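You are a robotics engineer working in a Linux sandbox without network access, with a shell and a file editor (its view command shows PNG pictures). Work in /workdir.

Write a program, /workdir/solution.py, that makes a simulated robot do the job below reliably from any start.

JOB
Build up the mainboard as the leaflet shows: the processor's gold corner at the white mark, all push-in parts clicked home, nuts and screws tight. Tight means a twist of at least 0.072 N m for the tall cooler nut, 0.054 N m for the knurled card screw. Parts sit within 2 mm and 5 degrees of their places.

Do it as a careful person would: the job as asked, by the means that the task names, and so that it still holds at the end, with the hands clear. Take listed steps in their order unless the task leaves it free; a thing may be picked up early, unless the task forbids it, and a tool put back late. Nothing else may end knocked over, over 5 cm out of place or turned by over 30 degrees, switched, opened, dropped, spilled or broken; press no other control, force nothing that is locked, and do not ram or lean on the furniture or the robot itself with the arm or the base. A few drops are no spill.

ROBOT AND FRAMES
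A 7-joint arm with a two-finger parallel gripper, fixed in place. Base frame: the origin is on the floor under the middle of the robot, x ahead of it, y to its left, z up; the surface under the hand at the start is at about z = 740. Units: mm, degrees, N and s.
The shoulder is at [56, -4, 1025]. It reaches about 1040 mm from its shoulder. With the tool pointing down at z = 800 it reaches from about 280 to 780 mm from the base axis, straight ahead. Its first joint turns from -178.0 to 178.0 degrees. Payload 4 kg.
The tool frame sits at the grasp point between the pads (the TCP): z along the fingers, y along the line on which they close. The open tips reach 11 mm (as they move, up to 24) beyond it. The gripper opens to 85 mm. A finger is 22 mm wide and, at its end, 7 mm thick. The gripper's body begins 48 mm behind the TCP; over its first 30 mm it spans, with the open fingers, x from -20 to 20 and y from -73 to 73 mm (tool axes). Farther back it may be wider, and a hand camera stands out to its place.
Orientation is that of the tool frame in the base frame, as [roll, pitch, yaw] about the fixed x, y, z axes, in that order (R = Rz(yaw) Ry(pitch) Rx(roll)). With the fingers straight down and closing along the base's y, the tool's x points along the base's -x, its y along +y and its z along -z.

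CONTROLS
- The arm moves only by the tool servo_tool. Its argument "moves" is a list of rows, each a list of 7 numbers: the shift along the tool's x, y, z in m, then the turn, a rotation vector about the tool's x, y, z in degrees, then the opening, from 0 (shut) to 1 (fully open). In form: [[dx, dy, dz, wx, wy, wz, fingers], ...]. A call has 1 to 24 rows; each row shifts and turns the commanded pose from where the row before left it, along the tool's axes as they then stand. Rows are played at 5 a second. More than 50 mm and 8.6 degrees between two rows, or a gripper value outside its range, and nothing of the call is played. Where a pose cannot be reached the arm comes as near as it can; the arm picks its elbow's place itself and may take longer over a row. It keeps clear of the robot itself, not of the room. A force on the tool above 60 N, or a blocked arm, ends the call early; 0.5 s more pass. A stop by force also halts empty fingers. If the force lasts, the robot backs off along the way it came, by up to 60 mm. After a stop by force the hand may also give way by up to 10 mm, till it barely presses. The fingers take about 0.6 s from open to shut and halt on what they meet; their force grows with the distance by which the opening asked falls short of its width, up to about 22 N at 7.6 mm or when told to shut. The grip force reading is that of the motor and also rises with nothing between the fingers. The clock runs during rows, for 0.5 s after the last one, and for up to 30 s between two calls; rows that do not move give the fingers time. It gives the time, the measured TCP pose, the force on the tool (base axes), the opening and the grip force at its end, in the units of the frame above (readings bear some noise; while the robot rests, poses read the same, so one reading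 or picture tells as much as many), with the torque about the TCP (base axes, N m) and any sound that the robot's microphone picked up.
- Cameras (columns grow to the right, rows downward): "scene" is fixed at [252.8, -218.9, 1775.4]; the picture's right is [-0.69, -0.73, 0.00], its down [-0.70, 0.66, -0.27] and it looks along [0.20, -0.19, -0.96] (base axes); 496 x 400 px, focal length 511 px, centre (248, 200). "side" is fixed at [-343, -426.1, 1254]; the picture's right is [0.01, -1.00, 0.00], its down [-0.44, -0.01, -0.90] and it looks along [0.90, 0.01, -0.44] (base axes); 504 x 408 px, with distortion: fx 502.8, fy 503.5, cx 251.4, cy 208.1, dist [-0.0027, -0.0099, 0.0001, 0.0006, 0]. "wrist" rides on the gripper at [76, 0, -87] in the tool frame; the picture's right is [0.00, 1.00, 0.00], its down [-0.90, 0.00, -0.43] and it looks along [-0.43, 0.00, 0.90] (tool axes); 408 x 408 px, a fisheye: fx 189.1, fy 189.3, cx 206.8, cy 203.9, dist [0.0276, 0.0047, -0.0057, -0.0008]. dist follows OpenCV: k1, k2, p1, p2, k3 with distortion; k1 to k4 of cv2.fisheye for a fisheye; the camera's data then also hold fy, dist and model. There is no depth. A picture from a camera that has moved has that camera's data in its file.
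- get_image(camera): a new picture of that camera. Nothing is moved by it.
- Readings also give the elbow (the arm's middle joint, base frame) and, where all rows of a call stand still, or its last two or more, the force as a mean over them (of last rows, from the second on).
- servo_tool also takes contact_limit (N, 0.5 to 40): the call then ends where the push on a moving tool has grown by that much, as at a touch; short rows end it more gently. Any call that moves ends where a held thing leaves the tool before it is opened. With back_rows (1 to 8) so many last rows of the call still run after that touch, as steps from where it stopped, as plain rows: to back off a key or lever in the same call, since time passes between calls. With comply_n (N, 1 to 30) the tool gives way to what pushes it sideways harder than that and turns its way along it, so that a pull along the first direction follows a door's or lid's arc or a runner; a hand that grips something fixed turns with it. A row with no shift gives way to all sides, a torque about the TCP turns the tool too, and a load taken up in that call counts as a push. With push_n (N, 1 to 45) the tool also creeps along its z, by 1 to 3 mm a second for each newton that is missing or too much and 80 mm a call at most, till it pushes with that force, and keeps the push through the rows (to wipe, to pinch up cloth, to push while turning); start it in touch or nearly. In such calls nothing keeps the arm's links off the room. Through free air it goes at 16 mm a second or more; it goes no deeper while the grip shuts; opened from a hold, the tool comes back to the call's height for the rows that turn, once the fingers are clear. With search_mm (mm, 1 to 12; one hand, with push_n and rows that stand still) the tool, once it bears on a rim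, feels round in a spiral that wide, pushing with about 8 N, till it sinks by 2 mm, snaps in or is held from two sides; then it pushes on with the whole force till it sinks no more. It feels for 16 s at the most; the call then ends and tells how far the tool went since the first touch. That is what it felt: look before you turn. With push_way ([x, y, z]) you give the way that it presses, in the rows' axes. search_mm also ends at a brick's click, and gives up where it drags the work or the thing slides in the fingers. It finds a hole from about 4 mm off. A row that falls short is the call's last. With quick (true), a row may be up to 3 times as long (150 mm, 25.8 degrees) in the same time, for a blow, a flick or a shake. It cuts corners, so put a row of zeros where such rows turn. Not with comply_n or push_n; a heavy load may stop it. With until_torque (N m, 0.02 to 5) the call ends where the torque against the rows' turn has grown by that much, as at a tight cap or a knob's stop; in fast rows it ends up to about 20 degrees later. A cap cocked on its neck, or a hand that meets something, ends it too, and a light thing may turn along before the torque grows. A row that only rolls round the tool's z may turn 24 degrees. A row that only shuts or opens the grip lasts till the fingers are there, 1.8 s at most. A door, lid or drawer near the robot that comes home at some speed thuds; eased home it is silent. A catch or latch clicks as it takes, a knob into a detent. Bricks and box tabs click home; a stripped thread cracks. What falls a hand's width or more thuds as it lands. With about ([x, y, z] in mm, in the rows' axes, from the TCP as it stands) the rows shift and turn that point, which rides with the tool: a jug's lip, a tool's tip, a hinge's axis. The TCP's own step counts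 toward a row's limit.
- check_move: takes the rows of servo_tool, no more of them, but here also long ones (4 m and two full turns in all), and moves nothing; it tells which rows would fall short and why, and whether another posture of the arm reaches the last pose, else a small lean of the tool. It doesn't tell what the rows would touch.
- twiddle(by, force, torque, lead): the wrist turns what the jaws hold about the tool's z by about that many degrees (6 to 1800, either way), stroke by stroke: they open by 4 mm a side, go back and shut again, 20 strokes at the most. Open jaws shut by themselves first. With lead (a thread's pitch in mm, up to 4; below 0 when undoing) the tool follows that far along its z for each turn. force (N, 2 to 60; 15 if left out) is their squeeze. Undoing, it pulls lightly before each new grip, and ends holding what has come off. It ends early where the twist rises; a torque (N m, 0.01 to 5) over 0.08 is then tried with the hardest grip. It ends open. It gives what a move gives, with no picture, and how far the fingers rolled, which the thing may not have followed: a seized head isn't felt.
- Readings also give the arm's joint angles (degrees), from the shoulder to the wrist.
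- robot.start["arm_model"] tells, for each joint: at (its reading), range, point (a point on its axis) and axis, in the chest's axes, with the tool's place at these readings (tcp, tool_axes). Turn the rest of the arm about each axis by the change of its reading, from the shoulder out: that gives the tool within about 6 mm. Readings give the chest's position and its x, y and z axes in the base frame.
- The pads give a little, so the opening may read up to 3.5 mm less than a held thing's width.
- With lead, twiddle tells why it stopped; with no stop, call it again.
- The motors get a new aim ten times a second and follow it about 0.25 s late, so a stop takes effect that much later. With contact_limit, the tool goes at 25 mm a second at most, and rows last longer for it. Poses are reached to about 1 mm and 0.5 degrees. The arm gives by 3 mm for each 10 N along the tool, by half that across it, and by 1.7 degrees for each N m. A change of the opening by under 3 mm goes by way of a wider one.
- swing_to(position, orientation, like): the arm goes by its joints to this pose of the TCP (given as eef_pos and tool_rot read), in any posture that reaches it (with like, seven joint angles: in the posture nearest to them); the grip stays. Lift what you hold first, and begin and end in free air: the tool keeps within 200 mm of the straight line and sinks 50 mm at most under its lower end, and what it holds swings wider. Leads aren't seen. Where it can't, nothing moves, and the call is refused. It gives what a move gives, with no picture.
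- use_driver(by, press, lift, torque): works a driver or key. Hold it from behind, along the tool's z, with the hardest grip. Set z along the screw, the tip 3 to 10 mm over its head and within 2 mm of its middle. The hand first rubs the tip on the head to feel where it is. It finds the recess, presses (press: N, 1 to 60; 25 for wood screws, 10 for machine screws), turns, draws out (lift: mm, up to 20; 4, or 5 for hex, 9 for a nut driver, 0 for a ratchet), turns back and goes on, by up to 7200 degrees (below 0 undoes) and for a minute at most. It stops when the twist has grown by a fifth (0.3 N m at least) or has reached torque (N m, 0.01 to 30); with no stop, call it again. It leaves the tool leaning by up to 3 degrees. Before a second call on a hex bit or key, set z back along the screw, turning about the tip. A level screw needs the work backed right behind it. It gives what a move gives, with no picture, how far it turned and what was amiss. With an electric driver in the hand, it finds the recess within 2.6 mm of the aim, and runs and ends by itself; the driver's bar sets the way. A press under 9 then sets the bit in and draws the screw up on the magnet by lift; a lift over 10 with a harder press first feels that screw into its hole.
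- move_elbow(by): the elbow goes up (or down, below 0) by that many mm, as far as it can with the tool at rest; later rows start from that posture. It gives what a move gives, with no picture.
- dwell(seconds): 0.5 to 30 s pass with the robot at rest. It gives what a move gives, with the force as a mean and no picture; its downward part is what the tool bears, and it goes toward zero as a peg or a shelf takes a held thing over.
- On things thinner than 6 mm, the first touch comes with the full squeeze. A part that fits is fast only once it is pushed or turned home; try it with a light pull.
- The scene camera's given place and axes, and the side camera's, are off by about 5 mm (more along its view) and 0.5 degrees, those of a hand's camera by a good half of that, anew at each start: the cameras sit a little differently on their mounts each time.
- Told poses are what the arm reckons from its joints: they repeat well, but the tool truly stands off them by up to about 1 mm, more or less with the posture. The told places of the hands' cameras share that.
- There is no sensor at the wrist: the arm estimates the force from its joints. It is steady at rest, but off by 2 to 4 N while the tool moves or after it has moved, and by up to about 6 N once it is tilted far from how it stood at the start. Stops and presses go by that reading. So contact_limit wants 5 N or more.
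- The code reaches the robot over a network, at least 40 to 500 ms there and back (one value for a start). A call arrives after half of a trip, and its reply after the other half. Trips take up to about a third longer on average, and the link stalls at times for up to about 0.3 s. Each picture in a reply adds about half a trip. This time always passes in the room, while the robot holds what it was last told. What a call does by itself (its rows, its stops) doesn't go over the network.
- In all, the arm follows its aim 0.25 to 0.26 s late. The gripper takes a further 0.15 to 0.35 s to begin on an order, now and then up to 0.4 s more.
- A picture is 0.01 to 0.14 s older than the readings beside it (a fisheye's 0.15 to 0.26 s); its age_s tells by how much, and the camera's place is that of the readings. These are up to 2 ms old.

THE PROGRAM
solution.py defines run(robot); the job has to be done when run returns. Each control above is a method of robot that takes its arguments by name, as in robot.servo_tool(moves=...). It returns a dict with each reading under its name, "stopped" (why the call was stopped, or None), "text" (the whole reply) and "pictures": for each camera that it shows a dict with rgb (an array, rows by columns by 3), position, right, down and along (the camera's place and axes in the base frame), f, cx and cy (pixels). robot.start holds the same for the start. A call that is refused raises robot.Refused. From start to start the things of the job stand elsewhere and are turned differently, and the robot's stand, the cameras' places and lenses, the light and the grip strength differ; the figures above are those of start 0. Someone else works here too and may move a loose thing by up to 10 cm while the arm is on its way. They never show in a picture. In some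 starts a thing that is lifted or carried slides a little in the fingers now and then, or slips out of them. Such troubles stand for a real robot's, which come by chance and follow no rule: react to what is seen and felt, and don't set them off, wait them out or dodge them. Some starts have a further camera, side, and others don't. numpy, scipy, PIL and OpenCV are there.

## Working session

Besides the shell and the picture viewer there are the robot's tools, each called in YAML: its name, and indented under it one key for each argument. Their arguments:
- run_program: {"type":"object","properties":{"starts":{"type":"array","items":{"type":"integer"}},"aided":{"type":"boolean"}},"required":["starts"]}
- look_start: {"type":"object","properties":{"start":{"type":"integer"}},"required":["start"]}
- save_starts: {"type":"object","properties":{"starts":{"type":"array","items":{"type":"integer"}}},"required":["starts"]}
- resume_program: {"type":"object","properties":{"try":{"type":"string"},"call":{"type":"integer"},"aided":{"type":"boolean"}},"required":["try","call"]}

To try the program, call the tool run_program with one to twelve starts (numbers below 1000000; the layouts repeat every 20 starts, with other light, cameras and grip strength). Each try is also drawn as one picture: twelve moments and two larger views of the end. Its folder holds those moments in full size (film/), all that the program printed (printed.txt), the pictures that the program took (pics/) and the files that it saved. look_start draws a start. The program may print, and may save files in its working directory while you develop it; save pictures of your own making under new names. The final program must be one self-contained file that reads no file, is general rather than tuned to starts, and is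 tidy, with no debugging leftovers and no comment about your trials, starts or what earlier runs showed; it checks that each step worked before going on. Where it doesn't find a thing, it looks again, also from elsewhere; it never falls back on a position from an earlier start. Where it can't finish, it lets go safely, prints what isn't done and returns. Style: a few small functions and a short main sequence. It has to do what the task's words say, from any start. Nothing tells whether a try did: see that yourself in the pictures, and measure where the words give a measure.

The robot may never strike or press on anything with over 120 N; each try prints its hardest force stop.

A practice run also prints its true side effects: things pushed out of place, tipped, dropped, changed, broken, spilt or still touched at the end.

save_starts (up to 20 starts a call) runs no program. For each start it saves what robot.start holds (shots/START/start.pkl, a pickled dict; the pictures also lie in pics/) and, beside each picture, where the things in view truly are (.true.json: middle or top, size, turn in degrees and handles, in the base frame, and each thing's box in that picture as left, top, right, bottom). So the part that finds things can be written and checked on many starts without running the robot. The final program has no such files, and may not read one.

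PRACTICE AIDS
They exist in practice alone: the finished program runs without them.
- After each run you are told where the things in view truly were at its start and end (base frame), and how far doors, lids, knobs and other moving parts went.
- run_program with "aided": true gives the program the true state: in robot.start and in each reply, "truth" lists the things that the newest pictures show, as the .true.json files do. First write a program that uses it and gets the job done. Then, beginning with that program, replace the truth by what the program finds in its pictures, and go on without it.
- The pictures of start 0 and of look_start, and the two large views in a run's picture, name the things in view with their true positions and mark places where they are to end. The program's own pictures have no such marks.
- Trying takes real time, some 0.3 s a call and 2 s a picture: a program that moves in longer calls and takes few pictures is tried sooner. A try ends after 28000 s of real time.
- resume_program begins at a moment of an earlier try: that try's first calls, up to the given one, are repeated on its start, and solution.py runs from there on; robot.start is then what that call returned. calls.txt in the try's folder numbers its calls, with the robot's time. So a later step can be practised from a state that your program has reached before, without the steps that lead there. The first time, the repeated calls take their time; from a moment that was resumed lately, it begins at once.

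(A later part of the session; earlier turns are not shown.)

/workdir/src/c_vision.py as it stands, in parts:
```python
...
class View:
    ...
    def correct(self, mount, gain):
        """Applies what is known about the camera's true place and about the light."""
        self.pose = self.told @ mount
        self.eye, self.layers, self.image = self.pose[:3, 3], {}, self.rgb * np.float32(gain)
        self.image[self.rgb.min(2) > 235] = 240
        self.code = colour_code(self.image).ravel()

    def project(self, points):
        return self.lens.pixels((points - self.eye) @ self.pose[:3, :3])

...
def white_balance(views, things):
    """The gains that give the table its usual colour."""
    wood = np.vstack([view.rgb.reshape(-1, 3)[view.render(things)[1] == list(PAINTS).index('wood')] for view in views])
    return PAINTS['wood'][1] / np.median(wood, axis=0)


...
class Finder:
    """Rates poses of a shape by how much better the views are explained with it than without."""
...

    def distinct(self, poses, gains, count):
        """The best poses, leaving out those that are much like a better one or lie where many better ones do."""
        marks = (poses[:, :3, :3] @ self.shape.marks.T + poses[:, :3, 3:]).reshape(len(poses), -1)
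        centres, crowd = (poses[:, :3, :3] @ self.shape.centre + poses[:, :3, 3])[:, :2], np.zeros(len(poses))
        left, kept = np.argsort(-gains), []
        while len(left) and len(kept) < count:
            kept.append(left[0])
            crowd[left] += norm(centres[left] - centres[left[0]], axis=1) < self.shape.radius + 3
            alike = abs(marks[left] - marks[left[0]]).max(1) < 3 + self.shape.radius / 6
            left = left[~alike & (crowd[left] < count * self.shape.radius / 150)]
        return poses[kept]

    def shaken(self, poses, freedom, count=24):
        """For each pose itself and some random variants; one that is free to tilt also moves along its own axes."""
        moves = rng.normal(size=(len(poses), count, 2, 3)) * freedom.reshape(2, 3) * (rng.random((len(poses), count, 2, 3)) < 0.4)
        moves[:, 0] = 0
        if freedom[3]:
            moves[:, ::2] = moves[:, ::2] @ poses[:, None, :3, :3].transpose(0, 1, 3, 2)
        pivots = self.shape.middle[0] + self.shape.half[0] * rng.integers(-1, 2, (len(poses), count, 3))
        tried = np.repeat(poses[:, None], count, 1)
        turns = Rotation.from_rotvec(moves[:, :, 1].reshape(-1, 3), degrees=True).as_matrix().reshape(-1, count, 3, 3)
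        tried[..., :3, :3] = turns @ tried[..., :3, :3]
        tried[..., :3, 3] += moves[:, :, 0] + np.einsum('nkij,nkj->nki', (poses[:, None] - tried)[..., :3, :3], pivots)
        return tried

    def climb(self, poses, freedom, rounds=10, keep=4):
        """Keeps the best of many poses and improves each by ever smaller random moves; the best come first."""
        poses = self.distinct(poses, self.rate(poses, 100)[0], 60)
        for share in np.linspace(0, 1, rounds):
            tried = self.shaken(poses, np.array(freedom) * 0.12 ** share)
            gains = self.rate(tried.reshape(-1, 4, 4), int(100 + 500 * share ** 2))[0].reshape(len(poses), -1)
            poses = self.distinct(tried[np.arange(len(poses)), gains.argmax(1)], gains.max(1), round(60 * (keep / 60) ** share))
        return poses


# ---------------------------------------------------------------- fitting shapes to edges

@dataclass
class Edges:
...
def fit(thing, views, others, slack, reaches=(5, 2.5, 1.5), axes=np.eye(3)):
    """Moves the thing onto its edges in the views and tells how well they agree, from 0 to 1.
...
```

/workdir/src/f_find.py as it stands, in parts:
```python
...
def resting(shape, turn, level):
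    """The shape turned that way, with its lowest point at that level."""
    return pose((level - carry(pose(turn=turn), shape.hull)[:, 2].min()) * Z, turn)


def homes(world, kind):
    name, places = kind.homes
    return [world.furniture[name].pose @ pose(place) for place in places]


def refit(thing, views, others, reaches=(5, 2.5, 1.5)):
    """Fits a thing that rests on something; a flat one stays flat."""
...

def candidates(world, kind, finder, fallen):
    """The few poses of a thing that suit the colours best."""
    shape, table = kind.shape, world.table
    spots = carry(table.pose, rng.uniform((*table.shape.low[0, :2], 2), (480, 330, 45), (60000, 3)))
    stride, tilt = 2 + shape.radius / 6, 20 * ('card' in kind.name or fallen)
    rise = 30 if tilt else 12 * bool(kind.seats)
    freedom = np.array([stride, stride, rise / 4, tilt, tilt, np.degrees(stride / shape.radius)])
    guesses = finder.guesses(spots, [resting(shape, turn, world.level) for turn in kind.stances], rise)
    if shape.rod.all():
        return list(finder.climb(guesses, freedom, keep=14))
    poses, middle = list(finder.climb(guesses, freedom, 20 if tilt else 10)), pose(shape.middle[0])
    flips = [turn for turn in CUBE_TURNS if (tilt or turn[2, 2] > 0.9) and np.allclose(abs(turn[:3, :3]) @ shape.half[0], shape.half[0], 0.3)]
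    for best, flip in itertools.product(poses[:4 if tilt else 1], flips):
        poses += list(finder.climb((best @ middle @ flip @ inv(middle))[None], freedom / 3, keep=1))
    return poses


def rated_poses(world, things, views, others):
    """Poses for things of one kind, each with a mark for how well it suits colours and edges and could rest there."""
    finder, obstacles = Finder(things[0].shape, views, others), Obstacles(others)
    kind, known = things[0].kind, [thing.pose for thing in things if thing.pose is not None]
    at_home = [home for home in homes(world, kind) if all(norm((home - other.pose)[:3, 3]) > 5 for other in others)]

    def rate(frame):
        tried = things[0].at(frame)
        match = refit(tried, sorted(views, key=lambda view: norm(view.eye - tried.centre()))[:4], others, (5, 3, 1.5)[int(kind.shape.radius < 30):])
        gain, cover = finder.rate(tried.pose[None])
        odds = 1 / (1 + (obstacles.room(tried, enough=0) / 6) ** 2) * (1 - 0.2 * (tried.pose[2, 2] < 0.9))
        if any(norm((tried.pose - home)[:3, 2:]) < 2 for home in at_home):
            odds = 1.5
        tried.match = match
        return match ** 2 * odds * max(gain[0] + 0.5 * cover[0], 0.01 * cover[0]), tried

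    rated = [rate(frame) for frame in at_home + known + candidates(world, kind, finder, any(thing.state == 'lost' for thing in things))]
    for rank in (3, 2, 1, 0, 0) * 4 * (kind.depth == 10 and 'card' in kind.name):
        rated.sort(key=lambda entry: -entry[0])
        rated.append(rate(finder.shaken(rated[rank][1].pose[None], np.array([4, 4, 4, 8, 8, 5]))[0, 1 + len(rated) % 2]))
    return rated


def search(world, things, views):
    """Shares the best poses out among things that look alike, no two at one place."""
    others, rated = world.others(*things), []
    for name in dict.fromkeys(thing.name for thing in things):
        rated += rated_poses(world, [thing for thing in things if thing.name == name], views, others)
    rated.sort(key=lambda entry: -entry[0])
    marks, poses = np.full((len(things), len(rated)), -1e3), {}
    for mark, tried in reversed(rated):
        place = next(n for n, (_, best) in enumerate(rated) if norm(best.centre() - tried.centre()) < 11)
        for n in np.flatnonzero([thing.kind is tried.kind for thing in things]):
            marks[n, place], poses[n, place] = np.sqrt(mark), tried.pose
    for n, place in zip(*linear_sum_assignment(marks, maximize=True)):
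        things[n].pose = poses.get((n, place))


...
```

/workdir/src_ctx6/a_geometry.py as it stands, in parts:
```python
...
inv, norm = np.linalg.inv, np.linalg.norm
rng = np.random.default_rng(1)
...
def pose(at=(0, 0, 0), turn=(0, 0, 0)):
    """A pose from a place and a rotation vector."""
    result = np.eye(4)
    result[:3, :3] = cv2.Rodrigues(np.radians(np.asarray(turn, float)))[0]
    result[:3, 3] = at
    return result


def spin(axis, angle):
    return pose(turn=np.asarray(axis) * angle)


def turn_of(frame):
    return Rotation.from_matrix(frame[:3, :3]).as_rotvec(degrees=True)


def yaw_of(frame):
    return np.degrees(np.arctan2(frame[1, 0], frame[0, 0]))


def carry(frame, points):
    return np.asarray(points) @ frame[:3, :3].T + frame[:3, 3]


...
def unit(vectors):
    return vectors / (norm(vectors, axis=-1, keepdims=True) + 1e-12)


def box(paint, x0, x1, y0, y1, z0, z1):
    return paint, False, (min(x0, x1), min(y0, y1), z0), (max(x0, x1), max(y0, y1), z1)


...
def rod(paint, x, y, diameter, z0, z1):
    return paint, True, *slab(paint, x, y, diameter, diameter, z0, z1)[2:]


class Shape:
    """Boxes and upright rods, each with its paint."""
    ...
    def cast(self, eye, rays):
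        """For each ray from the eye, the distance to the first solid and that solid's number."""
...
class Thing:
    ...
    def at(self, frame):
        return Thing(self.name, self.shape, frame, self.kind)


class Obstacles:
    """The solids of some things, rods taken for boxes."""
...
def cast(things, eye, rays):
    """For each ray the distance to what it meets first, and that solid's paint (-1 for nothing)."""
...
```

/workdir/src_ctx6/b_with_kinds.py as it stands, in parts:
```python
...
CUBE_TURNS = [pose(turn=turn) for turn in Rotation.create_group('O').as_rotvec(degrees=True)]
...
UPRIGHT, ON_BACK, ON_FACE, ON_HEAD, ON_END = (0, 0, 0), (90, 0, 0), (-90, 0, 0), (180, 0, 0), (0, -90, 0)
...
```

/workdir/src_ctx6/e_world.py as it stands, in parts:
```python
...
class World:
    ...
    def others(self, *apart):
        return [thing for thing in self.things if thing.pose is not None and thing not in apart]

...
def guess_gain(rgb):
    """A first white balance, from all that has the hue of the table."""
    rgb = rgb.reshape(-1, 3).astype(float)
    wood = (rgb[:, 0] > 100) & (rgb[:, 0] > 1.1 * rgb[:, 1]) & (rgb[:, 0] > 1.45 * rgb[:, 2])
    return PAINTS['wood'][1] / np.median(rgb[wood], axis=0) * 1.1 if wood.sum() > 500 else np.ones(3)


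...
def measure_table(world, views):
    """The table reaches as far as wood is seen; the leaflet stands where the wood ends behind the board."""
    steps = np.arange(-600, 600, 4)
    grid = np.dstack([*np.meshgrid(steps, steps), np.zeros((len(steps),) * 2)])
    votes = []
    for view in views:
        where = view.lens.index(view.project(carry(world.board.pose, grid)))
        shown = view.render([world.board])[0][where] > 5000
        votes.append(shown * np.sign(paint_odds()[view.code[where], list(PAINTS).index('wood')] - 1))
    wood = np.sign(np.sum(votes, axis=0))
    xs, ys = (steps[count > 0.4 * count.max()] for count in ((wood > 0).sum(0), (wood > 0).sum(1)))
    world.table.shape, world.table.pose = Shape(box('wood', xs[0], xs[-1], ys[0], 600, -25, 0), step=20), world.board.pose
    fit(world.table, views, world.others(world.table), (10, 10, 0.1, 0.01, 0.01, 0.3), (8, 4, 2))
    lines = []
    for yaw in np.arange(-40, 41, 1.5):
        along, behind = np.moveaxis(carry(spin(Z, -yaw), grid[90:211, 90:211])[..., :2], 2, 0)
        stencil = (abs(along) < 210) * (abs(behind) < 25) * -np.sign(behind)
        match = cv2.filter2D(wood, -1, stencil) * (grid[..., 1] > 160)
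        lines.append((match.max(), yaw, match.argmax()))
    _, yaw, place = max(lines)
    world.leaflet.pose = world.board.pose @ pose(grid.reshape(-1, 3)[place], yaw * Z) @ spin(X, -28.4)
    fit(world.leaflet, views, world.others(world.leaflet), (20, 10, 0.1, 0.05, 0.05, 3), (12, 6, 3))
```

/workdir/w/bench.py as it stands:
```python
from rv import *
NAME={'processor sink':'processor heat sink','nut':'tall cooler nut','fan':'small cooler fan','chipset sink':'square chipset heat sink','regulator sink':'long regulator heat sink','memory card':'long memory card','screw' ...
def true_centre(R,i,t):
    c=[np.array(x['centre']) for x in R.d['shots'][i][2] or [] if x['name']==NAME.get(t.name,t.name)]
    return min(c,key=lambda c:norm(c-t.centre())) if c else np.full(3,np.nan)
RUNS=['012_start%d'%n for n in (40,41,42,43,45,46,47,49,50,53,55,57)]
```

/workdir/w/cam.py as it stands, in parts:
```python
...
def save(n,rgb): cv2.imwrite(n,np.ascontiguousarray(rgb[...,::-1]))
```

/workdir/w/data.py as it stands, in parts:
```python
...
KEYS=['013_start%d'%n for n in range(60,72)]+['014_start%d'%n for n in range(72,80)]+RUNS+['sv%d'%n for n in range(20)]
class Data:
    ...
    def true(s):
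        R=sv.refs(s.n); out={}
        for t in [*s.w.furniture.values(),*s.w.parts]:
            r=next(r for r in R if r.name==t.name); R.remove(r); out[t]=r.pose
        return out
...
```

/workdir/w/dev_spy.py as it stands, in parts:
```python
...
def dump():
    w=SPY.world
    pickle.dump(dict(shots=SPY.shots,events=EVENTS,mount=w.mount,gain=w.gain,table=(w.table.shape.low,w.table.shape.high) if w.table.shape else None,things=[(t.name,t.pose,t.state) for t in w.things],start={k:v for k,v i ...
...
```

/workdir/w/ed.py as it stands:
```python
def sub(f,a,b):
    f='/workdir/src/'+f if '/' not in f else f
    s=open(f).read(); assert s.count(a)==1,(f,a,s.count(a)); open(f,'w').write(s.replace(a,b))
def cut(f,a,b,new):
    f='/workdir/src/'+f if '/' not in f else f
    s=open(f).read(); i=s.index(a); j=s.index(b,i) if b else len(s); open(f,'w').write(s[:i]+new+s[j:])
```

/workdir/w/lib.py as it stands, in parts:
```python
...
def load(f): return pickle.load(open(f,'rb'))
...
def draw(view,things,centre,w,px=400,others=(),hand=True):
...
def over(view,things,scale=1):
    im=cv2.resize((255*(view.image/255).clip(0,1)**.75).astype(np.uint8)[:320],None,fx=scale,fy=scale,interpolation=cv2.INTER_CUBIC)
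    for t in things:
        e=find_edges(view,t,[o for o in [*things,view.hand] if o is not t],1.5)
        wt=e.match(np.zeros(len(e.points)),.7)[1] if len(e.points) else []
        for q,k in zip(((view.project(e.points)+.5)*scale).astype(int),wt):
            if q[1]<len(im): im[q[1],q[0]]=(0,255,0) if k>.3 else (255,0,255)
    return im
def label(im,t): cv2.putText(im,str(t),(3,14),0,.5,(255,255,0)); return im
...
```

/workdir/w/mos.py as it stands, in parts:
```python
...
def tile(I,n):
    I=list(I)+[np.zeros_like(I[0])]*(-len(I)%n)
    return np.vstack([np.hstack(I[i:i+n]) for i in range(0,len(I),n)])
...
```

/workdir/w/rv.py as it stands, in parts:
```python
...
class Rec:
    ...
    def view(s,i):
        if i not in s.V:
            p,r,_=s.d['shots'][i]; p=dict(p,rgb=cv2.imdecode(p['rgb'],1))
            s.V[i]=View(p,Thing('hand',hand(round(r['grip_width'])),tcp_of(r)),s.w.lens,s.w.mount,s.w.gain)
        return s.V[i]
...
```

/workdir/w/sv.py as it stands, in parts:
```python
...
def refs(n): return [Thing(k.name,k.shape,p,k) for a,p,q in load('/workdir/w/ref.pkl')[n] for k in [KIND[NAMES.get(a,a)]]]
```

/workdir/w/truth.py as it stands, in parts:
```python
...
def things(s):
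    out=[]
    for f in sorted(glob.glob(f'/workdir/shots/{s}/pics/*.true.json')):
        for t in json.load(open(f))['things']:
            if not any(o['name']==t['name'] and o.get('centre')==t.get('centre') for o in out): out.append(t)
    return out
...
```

```bash
cd /workdir/w; export OMP_NUM_THREADS=1 OPENBLAS_NUM_THREADS=1; python3 - <<'E'
from ed import *
cut('c_vision.py','    def distinct(','    def shaken(','''    def distinct(self, poses, count, crowd):
        """The first poses, leaving out those that are much like an earlier one or lie where a crowd of them does."""
        marks = (poses[:, :3, :3] @ self.shape.marks.T + poses[:, :3, 3:]).reshape(len(poses), -1)
        centres, near = (poses[:, :3, :3] @ self.shape.centre + poses[:, :3, 3])[:, :2], np.zeros(len(poses))
        left, kept = np.arange(len(poses)), []
        while len(left) and len(kept) < count:
            kept.append(left[0])
            near[left] += norm(centres[left] - centres[left[0]], axis=1) < self.shape.radius + 3
            alike = abs(marks[left] - marks[left[0]]).max(1) < 3 + self.shape.radius / 6
            left = left[~alike & (near[left] < crowd)]
        return poses[kept]

''')
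cut('c_vision.py','    def climb(','\n\n# ---------------------------------------------------------------- fitting','''    def improved(self, poses, freedom, share):
        """For each pose the best of its variants, which lie closer and are rated finer as `share` goes from 0 to 1."""
        tried = self.shaken(poses, np.array(freedom) * 0.12 ** share)
        gains = self.rate(tried.reshape(-1, 4, 4), int(100 + 400 * share ** 2))[0].reshape(len(poses), -1)
        return tried[np.arange(len(poses)), gains.argmax(1)][np.argsort(-gains.max(1))]

    def climb(self, poses, freedom, rounds=10, keep=4):
        """Improves the best of many poses, keeping ever fewer; the best come first."""
        poses = poses[np.argsort(-self.rate(poses, 100)[0])]
        for share in np.linspace(0, 1, rounds):
            count = round(60 * (keep / 60) ** share)
            poses = self.improved(self.distinct(poses, count, count * self.shape.radius / 200), freedom, share)
        return poses
''')
cut('f_find.py','def candidates(','\n\ndef rated_poses','''def ground(things, point):
    """The height of the lowest thing that is seen from above close round a point."""
    return point[2] + 500 - cast(things, point + 500 * Z, unit(np.array([X, Y, -X, -Y]) * 3 - 500 * Z))[0].max()


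def variants(kind, frame, others, askew):
    """The ways in which a thing could lie about where a pose has it."""
    shape, middle = kind.shape, pose(kind.shape.middle[0])
    if not shape.rod.all():
        return [frame @ middle @ turn @ inv(middle) for turn in CUBE_TURNS
                if (askew or turn[2, 2] > 0.9) and np.allclose(abs(turn[:3, :3]) @ shape.half[0], shape.half[0], 0.5)]
    centre = carry(frame, shape.centre)
    stances = [spin(Z, yaw) @ resting(shape, turn, ground(others, centre))
               for turn in kind.stances for yaw in range(0, 360, 90 if turn is ON_BACK else 360)]
    return [pose((centre - carry(stance, shape.centre)) * (X + Y)) @ stance for stance in stances]


def candidates(world, kind, finder, others, askew):
    """The poses of a thing that suit the colours best, at a few places."""
    shape, table, small = kind.shape, world.table, kind.shape.rod.all()
    spots = carry(table.pose, rng.uniform((*table.shape.low[0, :2], 2), (480, 330, 45), (100000, 3)))
    stride, tilt = 2 + shape.radius / 6, 20 * (askew and not small)
    rise = 30 if askew else 12 * bool(kind.seats)
    freedom = np.array([stride, stride, rise / 4, tilt, tilt, np.degrees(stride / shape.radius)])
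    guesses = finder.guesses(spots, [resting(shape, turn, world.level) for turn in kind.stances], rise)
    places = finder.climb(guesses, freedom, 10 + tilt // 2, 14 if small else 4 if askew else 2)
    poses = np.array([variant for place in places for variant in variants(kind, place, others, askew)])
    for share in np.linspace(0, 1, 8):
        poses = finder.improved(poses, freedom * ((1, 1, 0, 0, 0, 2) if small else 0.4), share)
    return list(finder.distinct(poses, 60, 60))
''')
cut('f_find.py','def rated_poses(','\n\ndef search','''def rated_poses(world, things, views, others):
    """Poses for things of one kind, each with a mark for how well it suits colours and edges and could rest there."""
    finder, obstacles = Finder(things[0].shape, views, others), Obstacles(others)
    kind, known = things[0].kind, [thing.pose for thing in things if thing.pose is not None]
    at_home = [home for home in homes(world, kind) if all(norm((home - other.pose)[:3, 3]) > 5 for other in others)]
    askew, small = 'card' in kind.name or any(thing.state == 'lost' for thing in things), kind.shape.rod.all()

    def rate(frame):
        tried = things[0].at(frame)
        nearest = sorted(views, key=lambda view: norm(view.eye - tried.centre()))[:4]
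        tried.match = refit(tried, nearest, others, (3, 1.5) if small else (5, 3, 1.5))
        gain, cover = finder.rate(tried.pose[None])
        room = obstacles.room(tried, enough=10)
        odds = 1 / (1 + (room / (3 if small else 6)) ** 2) * (1 - 0.2 * (tried.pose[2, 2] < 0.9))
        if any(norm((tried.pose - home)[:3, 2:]) < 2 for home in at_home):
            odds = 1.5
        return tried.match ** 2 * odds * max(gain[0] + 0.7 * cover[0], 0.01 * cover[0]), tried

    rated = [rate(frame) for frame in at_home + known + candidates(world, kind, finder, others, askew)]
    for rank in (3, 2, 1, 0, 0) * 4 * int(askew and not small):
        rated.sort(key=lambda entry: -entry[0])
        rated.append(rate(finder.shaken(rated[rank][1].pose[None], np.array([4, 4, 4, 8, 8, 5]))[0, 1 + len(rated) % 2]))
    return rated
''')
E
time python3 s4.py 0 20
```

```text
60 bee 57(q0.40 1.6) nut 127(q0.51 0.4) nut 180(q0.52 0.9) scr MISS<scr131e15 scr 133(q0.53 2.0)<bee101e18 || nut 25(q0.31 0.6) [ 167 -141   31] 16s
61 bee 27(q0.31 2.2)<scr64e8 nut 253(q0.66 0.7) nut 218(q0.61 0.7) scr 300(q0.80 2.1)<scr263e18 scr 368(q0.72 1.4) || bee 23(q0.74 1.4) [-192  -41   13] 16s
62 bee MISS<scr23e8 nut 223(q0.62 0.5) nut 221(q0.60 0.6) scr 141(q0.49 2.1) scr 158(q0.57 1.9) || nut 10(q0.29 -0.4) [-331  -91   37] 15s
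63 bee MISS nut MISS nut MISS scr MISS<scr8e5 scr 117(q0.47 1.0) || bee 22(q0.21 2.2) [-428  179    6] 12s
64 bee 75(q0.55 1.4)<scr64e17 nut 117(q0.47 0.5) nut 192(q0.59 0.5) scr 235(q0.69 1.8) scr 191(q0.56 1.2) || nut 7(q0.19 -0.3) [-196  -92   39] 16s
65 bee 69(q0.38 1.5)<scr60e16 nut 154(q0.49 0.6) nut 90(q0.44 0.3) scr 95(q0.44 1.7) scr 152(q0.59 1.4) || scr 21(q0.26 1.2) [ -74 -202   10] 18s
66 bee 73(q0.44 1.4) nut 299(q0.67 0.8) nut 174(q0.61 0.4) scr 263(q0.68 1.8) scr 465(q0.83 2.2) || bee 18(q0.48 1.6) [-160   86    3] 14s
67 bee 91(q0.45 1.5) nut 134(q0.45 1.0) nut 53(q0.37 -0.1) scr MISS<scr82e6 scr MISS<scr24e6 || scr 25(q0.28 2.3) [-396  351    7] 15s
68 bee 143(q0.56 1.6) nut 172(q0.59 0.4) nut 189(q0.57 0.6) scr MISS<scr96e5 scr 36(q0.72 1.6)<bee177e8 || nut 10(q0.29 0.6) [171 -43   7] 16s
69 bee MISS nut 126(q0.50 0.4) nut 133(q0.52 0.5) scr 10(q0.52 1.0)<bee131e7 scr 10(q0.58 0.8)<bee91e7 || scr 7(q0.20 0.9) [306 156  13] 15s
70 bee 59(q0.43 1.0) nut 255(q0.64 0.6) nut 239(q0.63 0.6) scr MISS<scr16e6 scr 165(q0.51 1.2) || bee 12(q0.21 0.8) [ -64 -180   17] 16s
71 bee 67(q0.48 0.8)<scr57e16 nut 207(q0.54 0.3) nut 212(q0.61 0.6) scr 526(q0.85 2.4) scr 408(q0.70 1.7) || bee 23(q0.47 0.6) [-299  246    4] 17s
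72 bee 201(q0.61 2.5)<bee169e10 nut 334(q0.57 1.6) nut 263(q0.61 1.1) scr 385(q0.71 2.3) scr 336(q0.66 1.4) || scr 10(q0.24 0.6) [ 106 -128   10] 18s
73 bee 185(q0.58 2.0) nut 201(q0.65 0.4) nut 195(q0.61 0.5) scr 352(q0.68 1.4) scr 22(q0.65 1.3)<bee141e7 || scr 39(q0.51 1.5) [-401  347   12] 18s
74 bee MISS<scr39e10 nut 157(q0.56 0.4) nut 80(q0.44 -0.1) scr MISS<scr311e4 scr 228(q0.58 1.3) || scr 5(q0.45 1.9) [-269 -118   10] 17s
75 bee 199(q0.64 2.2) nut 220(q0.64 0.5) nut 89(q0.51 -0.2) scr MISS<scr270e4 scr 246(q0.63 1.4) || bee 36(q0.48 0.2) [-184  -96   36] 17s
76 bee 161(q0.62 1.5) nut 271(q0.64 0.8) nut 192(q0.57 0.8) scr 353(q0.78 2.3) scr 352(q0.68 1.5) || scr 6(q0.24 -0.1) [-225 -122   38] 18s
77 bee 155(q0.62 1.7) nut 242(q0.61 0.9) nut 240(q0.60 0.9) scr 508(q0.78 2.5) scr 34(q0.70 1.7)<bee174e7 || bee 9(q0.39 -0.3) [-208 -112   37] 17s
78 bee 71(q0.55 1.8) nut 268(q0.62 0.8) nut 151(q0.56 0.5) scr MISS<scr218e5 scr 24(q0.62 1.5)<bee126e7 || bee 114(q0.56 1.3) [144 -74   9] 16s
79 bee 42(q0.35 0.9)<scr45e15 nut 183(q0.53 0.7) nut 1(q0.43 -0.5) scr 99(q0.45 1.7) scr 20(q0.39 0.8)<bee57e5 || scr 5(q0.22 1.4) [-102  217    7] 17s
real	3m2.084s
user	5m20.342s
sys	0m23.027s
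```

```bash
cd /workdir/w; export OMP_NUM_THREADS=1 OPENBLAS_NUM_THREADS=1; cat > v3.py <<'E'
from data import *
for n in range(20):
    R=sv.refs(n); tray=next(r for r in R if r.name=='tray'); w,_=None,None
    c=load('cal52.pkl')[KEYS[n]]; B=inv(c['board']); out=[]
    for r in R:
        if r.name in('beeper','nut','screw'):
            t=inv(tray.pose)@r.pose; on=abs(t[0,3])<80 and abs(t[1,3])<68
            p=(t if on else B@r.pose)[:3,3]
            out.append(r.name[:3]+('T' if on else '')+'(%d,%d,%.1f|%.0f)'%(*p,np.degrees(np.arccos(r.pose[2,2].clip(-1,1)))))
    print(n,' '.join(out))
ims=[]
for k,name,j in [(2,'beeper',0),(3,'beeper',0),(9,'beeper',0),(14,'beeper',0),(19,'nut',1),(7,'screw',0),(7,'screw',1),(0,'screw',0),(14,'screw',0),(15,'screw',0),(18,'screw',0),(10,'screw',0)]:
    D=Data(KEYS[k]); T=D.true(); w=D.w
    i,p=[(i,p) for i,p in enumerate(w.parts) if p.name==name][j]
    for t in T: t.pose=T[t]
    for v in [near(D.V[:15],p.centre(),1)[0],*[D.V[j] for j in D.tags['close',i]]]:
        ims.append(label(draw(v,[p],p.centre(),70,220,others=w.others(p)),f'{k} {name}'))
save('t.png',tile(ims,6))
E
python3 v3.py
```

```text
0 bee(111,48,11.3|0) nut(168,-141,0.7|0) nut(230,-169,0.7|0) scr(147,-51,0.5|0) scr(260,2,6.0|89)
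1 bee(148,2,5.6|73) nut(155,-183,0.7|0) nut(227,-194,0.9|0) scr(163,-63,21.0|179) scrT(-10,2,6.5|0)
2 beeT(77,-43,11.9|0) nut(85,-169,0.7|0) nut(167,-172,0.6|0) scr(135,25,2.2|0) scr(158,-135,0.4|0)
3 bee(363,101,-1.1|0) nut(170,-153,-0.1|0) nut(293,-192,0.0|0) scrT(-55,2,6.7|0) scrT(-10,2,6.0|0)
4 bee(375,-5,-1.1|0) nut(224,-153,0.5|0) nut(170,-160,0.5|0) scr(130,-70,3.0|0) scrT(-9,2,8.1|0)
5 bee(0,-163,-0.4|0) nut(75,-178,-0.3|0) nut(120,-186,-0.3|0) scr(168,-95,-1.0|0) scr(214,-162,-0.5|0)
6 bee(-24,49,10.5|0) nut(75,-160,-0.4|0) nut(180,-198,-0.3|0) scr(130,-69,2.0|0) scr(177,1,-0.7|0)
7 bee(211,-151,0.2|0) nut(169,-131,0.4|0) nutT(-9,-40,4.9|0) scr(162,-68,0.1|0) scr(253,-1,5.9|3)
8 bee(381,-142,-0.6|0) nut(200,-186,0.6|0) nut(139,-147,0.5|0) scr(164,-19,-0.2|0) scrT(-9,2,5.9|0)
9 bee(-72,-24,11.7|0) nut(165,-151,0.6|0) nut(279,-192,1.1|0) scrT(-55,2,5.5|0) scrT(-10,2,5.5|0)
10 bee(-36,36,11.9|0) nut(171,-91,-0.1|0) nut(174,-175,0.3|0) scr(209,-37,5.5|2) scrT(-10,2,5.0|0)
11 bee(214,-203,-0.6|0) nutT(-55,-40,4.2|0) nut(178,-182,0.3|0) scr(166,26,-0.4|0) scrT(-10,2,5.6|0)
12 bee(148,20,-1.2|0) nut(105,-128,2.4|0) nut(303,-177,-0.2|0) scr(176,-106,-0.9|0) scrT(-9,2,6.1|0)
13 bee(65,-165,0.7|0) nut(103,-183,1.0|0) nut(229,-199,1.1|0) scrT(-55,2,5.8|0) scrT(-9,2,5.8|0)
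14 bee(118,56,11.1|0) nut(172,-174,1.2|0) nutT(-9,-40,3.9|0) scr(159,-6,0.4|0) scrT(-9,2,6.1|0)
15 bee(289,152,-1.1|0) nut(166,-193,-0.1|0) nutT(-9,-40,4.0|0) scr(184,-17,0.4|70) scrT(-9,2,5.7|0)
16 bee(396,-44,-0.1|0) nut(115,-162,0.6|0) nut(234,-176,0.7|0) scr(163,0,0.2|0) scrT(-9,2,6.3|0)
17 bee(320,-164,1.2|0) nut(205,-186,1.2|0) nut(165,-174,1.1|0) scr(50,-155,0.7|0) scrT(-10,2,5.8|0)
18 bee(130,132,3.1|0) nut(131,-165,-0.1|0) nut(296,-190,0.4|0) scr(134,-71,2.7|0) scrT(-10,2,6.4|0)
19 bee(81,-212,1.2|0) nut(108,-177,0.4|0) nutT(-9,-40,3.3|0) scr(142,-147,0.2|0) scrT(-9,3,6.9|0)
```

View /workdir/w/t.png

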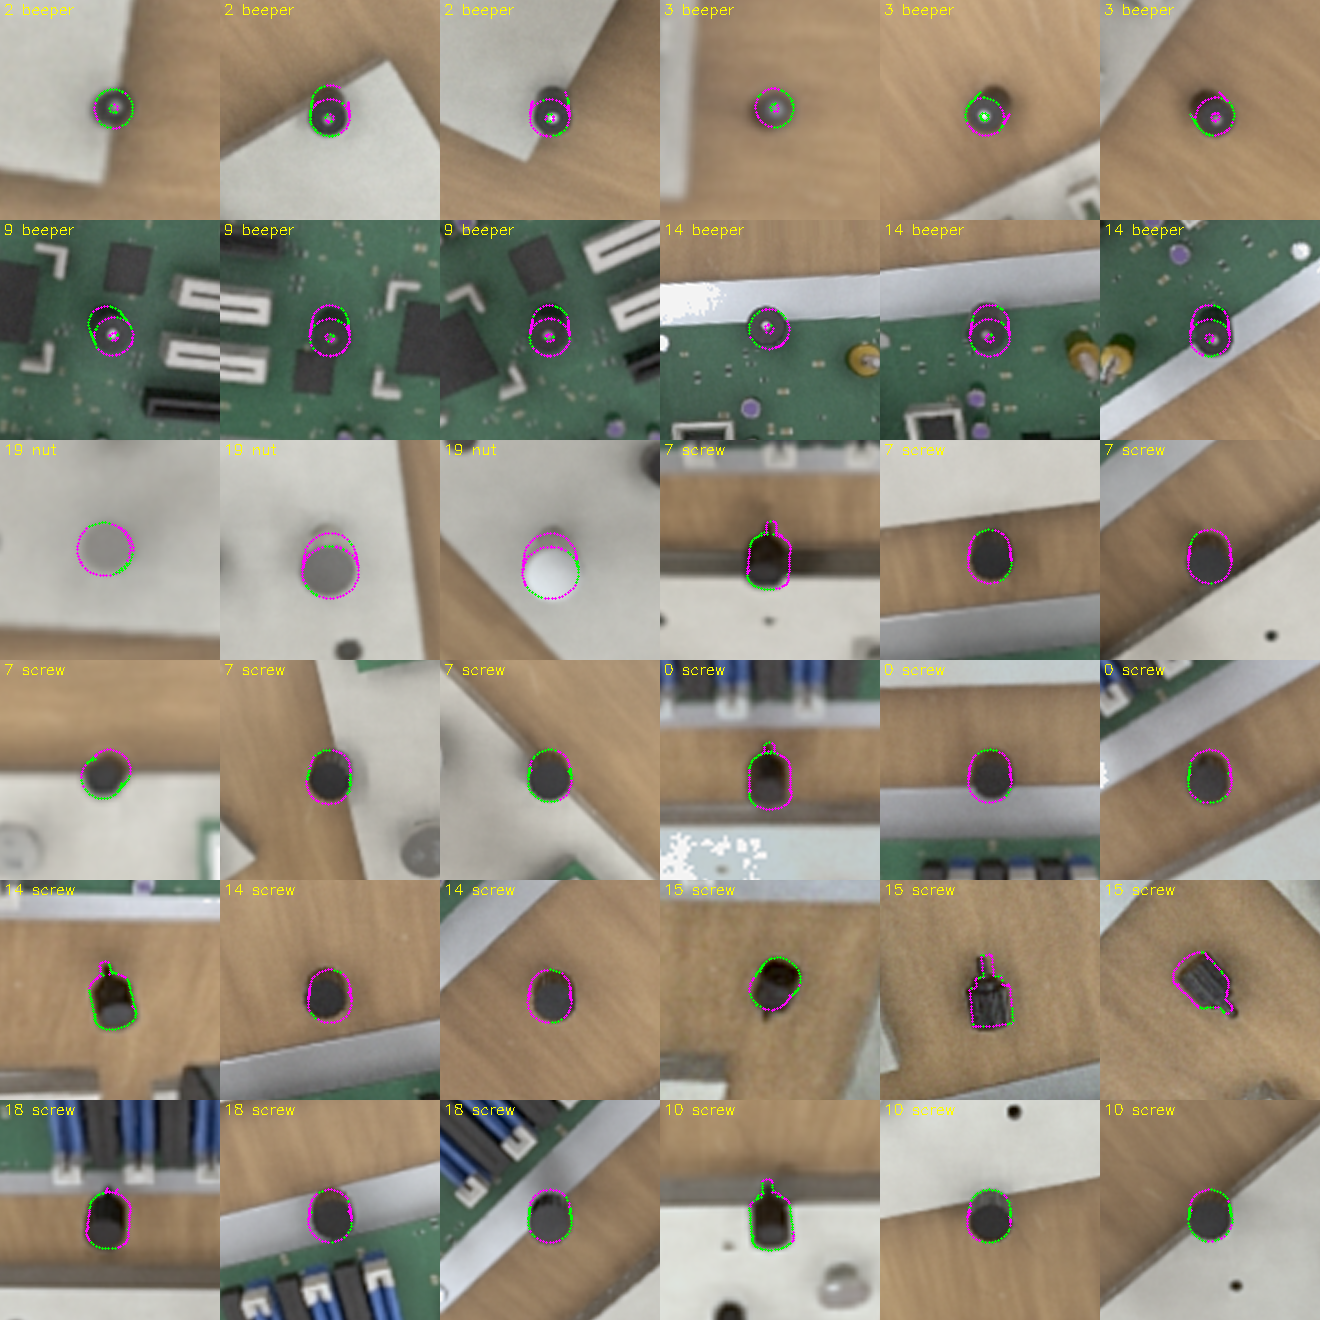

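```bash
cd /workdir/w; export OMP_NUM_THREADS=1 OPENBLAS_NUM_THREADS=1; cat > v4.py <<'E'
from data import *
C=load('cal52.pkl')
for k in KEYS[:20]:
    c=C[k]; print(k[-2:],c['gain'].round(2),np.array(c['table']).ravel()[[0,1,3]],(inv(c['board'])@c['tablepose'])[:2,3],(inv(c['board'])@c['leaflet'])[:2,3],yaw_of(inv(c['board'])@c['leaflet']).round())
D=Data(KEYS[3]); T=D.true(); w=D.w
for t in T: t.pose=T[t]
p=w.parts[1]; F=Finder(p.shape,D.V[:15],w.others(p)); ims=[]
for v,depth,odds in [F.views[i] for i in (3,4,5,6,7,10)]:
    o=(odds[:,F.paints.searchsorted(p.shape.paint[0])]*(depth>0)).reshape(408,408)[:320]
    ims+= [over(v,w.others()),np.dstack([o.clip(0,3)*85]*3).astype(np.uint8)]
save('t.png',tile(ims,4))
E
python3 v4.py
```

```text
60 [0.7  0.75 0.84] [-396. -220.  596.] [-3.25 -4.45] [ -7.03 263.82] 1.0
61 [0.93 0.99 1.07] [-420. -220.  596.] [20.4  -4.54] [ 51.36 247.2 ] 14.0
62 [1.02 1.03 1.07] [-392. -216.  596.] [-7.2  -8.14] [-52.61 234.75] 1.0
63 [0.82 0.84 0.92] [-480. -220.  596.] [-0.02 -4.29] [109.49 245.3 ] -8.0
64 [0.89 0.91 0.96] [-396. -220.  596.] [-2.09 -3.9 ] [  1.61 230.1 ] 12.0
65 [0.97 1.   1.05] [-396. -216.  596.] [-2.74 -8.06] [  9.02 184.67] 0.0
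66 [0.81 0.83 0.87] [-396. -220.  596.] [-2.02 -4.23] [-31.45 225.44] 16.0
67 [0.9  0.86 0.84] [-396. -220.  596.] [-0.76 -3.95] [ 55.45 245.81] -6.0
68 [0.94 0.97 1.  ] [-396. -220.  596.] [-2.3  -3.87] [ 50.68 189.11] -0.0
69 [0.91 0.93 1.  ] [-396. -220.  596.] [-1.59 -4.08] [120.98 249.64] 4.0
70 [0.83 0.91 1.  ] [-424. -216.  596.] [24.48 -8.31] [ 83.38 231.75] -2.0
71 [0.89 0.92 0.94] [-396. -220.  596.] [-1.81 -4.07] [-40.74 254.7 ] 0.0
72 [0.95 0.99 1.07] [-396. -220.  596.] [-2.11 -3.96] [115.69 210.83] -11.0
73 [0.82 0.88 0.93] [-396. -220.  596.] [-3.6  -4.52] [ 35.31 252.75] -18.0
74 [0.86 0.88 0.94] [-396. -220.  596.] [-1.59 -3.39] [-82.79 197.17] 3.0
75 [1.05 1.18 1.27] [-396. -220.  596.] [-1.93 -3.59] [-51.97 229.78] 3.0
76 [0.82 0.86 0.9 ] [-396. -220.  596.] [-3.6  -4.45] [ 52.47 210.83] -4.0
77 [0.92 1.01 1.08] [-396. -220.  596.] [-1.51 -4.55] [ 63.05 233.2 ] -4.0
78 [0.82 0.87 0.98] [-396. -220.  596.] [-3.37 -4.38] [148.7  217.58] 7.0
79 [0.91 0.97 1.03] [-396. -216.  596.] [-2.95 -8.06] [-81.49 231.99] -0.0
```

View /workdir/w/t.png

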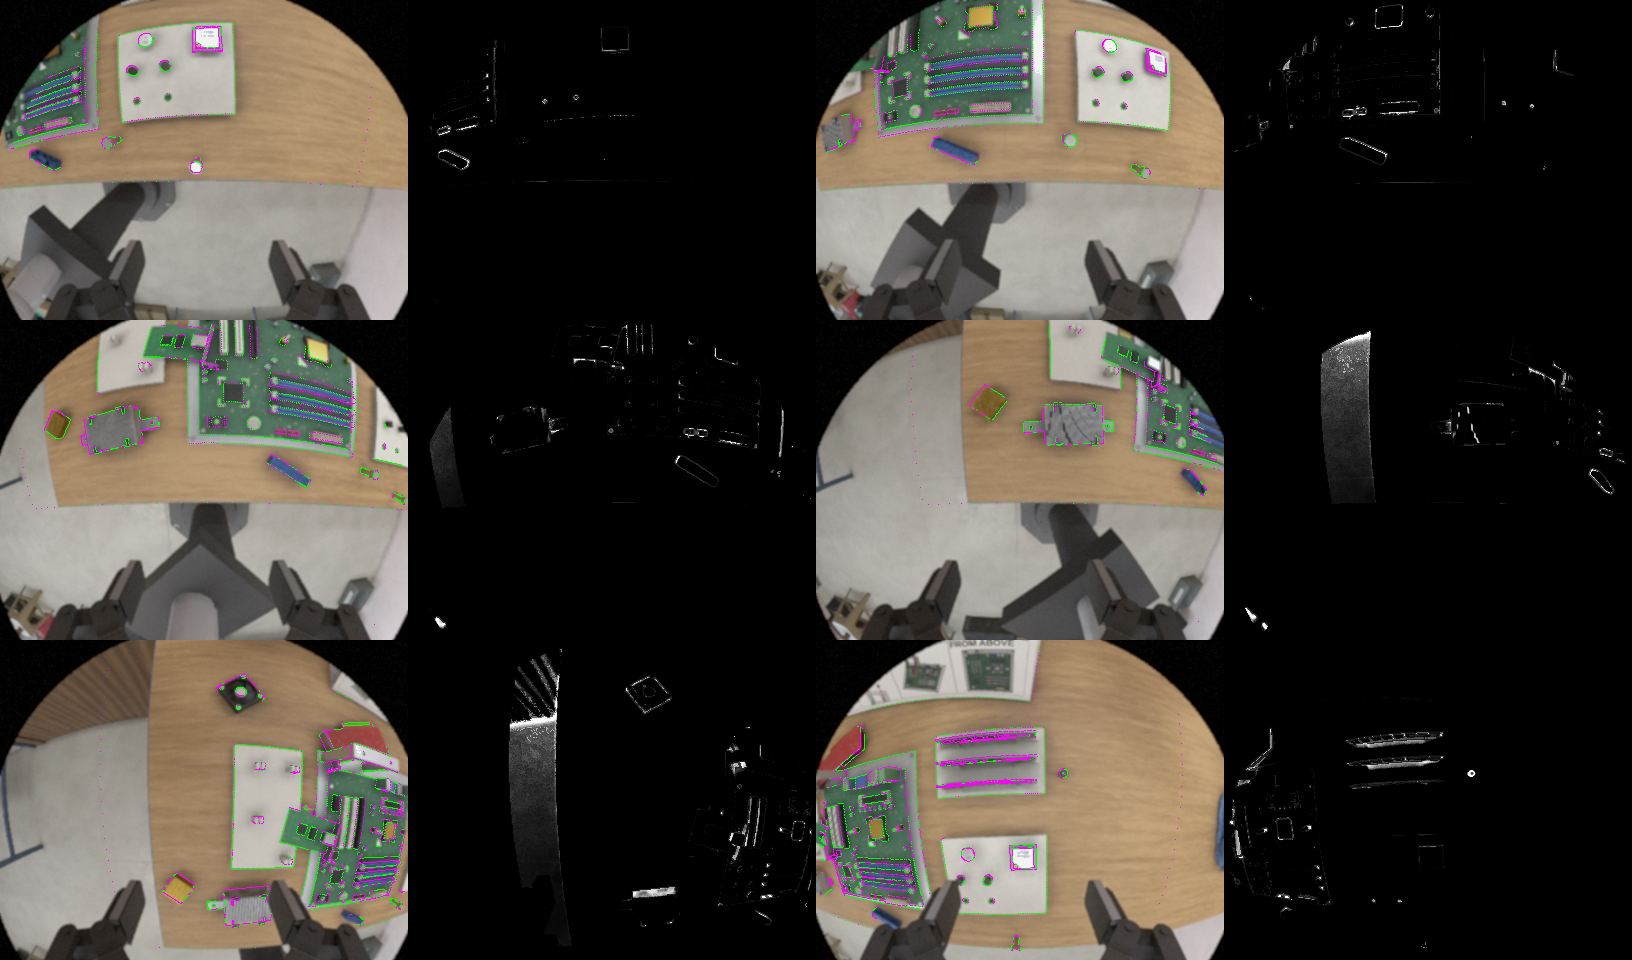

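```bash
cd /workdir/w; grep -l cal52 *.py; cat c7.py
```

```text
c5.py
c7.py
data.py
v3.py
v4.py
from data import *
C=load('cal52.pkl'); key='012_start55'
D=Data(key,False); w,V=D.w,D.V[:11]; first_board(w,V[0]); calibrate(w,V[1:]); measure_table(w,V); w.gain=white_balance(V,[w.board,w.table])
C[key]=dict(mount=w.mount,board=w.board.pose,gain=w.gain,table=(w.table.shape.low[0],w.table.shape.high[0]),tablepose=w.table.pose,leaflet=w.leaflet.pose); print(w.board.pose[:3,3]); pickle.dump(C,open('cal52.pkl','wb'))
```

```bash
cd /workdir/w; export OMP_NUM_THREADS=1 OPENBLAS_NUM_THREADS=1; python3 - <<'E'
from ed import *
cut('e_world.py',"    xs, ys = (steps","    fit(world.table","""    left, front = (steps[np.cumsum(count).argmin() + 1] for count in (wood[100:190].sum(0), wood[:150, 60:240].sum(1)))
    world.table.shape, world.table.pose = Shape(box('wood', left, 600, front, 600, -25, 0), step=20), world.board.pose
""")
E
cat > c8.py <<'E'
from data import *
from multiprocessing import Pool
C=load('cal52.pkl')
def go(key):
    D=Data(key); w,V=D.w,D.V[:11]; w.table.pose=w.leaflet.pose=None; w.gain=guess_gain(V[0].rgb)
    for v in V: v.correct(w.mount,w.gain)
    measure_table(w,V); w.gain=white_balance(V,[w.board,w.table])
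    return dict(mount=w.mount,board=w.board.pose,gain=w.gain,table=(w.table.shape.low[0],w.table.shape.high[0]),tablepose=w.table.pose,leaflet=w.leaflet.pose)
with Pool(2,maxtasksperchild=1) as p: R=p.map(go,KEYS,1)
for k,c in zip(KEYS,R):
    o=C[k]; e=carry(inv(c['board'])@c['tablepose'],c['table'][0])[:2]; l=inv(o['leaflet'])@c['leaflet']
    if abs(e-(-398,-224)).max()>2.5 or norm(l[:3,3])>8 or abs(c['gain']/o['gain']-1).max()>.02: print(k,e,l[:3,3],turn_of(l),c['gain']/o['gain'])
    C[k]=c
pickle.dump(C,open('cal52.pkl','wb'))
E
time python3 c8.py
cat > v5.py <<'E'
from data import *
for k in KEYS[:20]:
    D=Data(k); T=D.true(); w=D.w; out=[]
    for i,p in enumerate(w.parts):
        for j in D.tags.get(('close',i),[]):
            c=p.at(T[p]).centre(); v=D.V[j]; px=v.project(c)
            if abs(px-(207,120)).max()>45 or norm(v.eye-c)>200+p.shape.radius/2: out.append(f'{p.name[:5]}{px.round()}d{norm(v.eye-c):.0f}r{norm((c-w.arm.shoulder)[:2]):.0f}')
        if p.state=='loose' and len(D.tags.get(('close',i),[]))<2: out.append(p.name+' FAILED')
    print(k[-2:],*out)
E
python3 v5.py
```

```text
sv18 [-171.25 -224.44] [ 4.24 -0.06  0.01] [-0.01  0.01  0.01] [0.96 0.97 0.97]
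60
61
62
63
64
65
66
67 chips[157. 106.]d151r775 chips[257. 104.]d149r775
68 beepe[386. 120.]d190r602 beepe[105. 226.]d225r602 regul[151. 174.]d184r348 regul[236.  40.]d146r348 chips[367. 256.]d419r382 chips[-42. 163.]d388r382 proce[191. 167.]d195r419 proce[193.  72.]d161r419 nut[277. 175.]d182r438 nut[104. 124.]d167r438 nut[230. 200.]d193r433 nut[117.  60.]d150r433 fan[143. 183.]d195r621 fan[244.  17.]d147r621 netwo[147. 209.]d235r449 netwo[223. -25.]d164r449 graph[235. 281.]d474r569 graph[-11. -38.]d369r569 screw[152. 159.]d166r557 screw[243.  61.]d139r557 screw[254. 180.]d177r556 screw[117. 104.]d153r556
69
70
71
72
73
74
75 beepe[88. 85.]d177r836 beepe[324.  88.]d176r836
76
77
78
79 chips[71. 84.]d198r861 chips[345.  85.]d201r861
real	1m17.024s
user	2m2.838s
sys	0m25.498s
```

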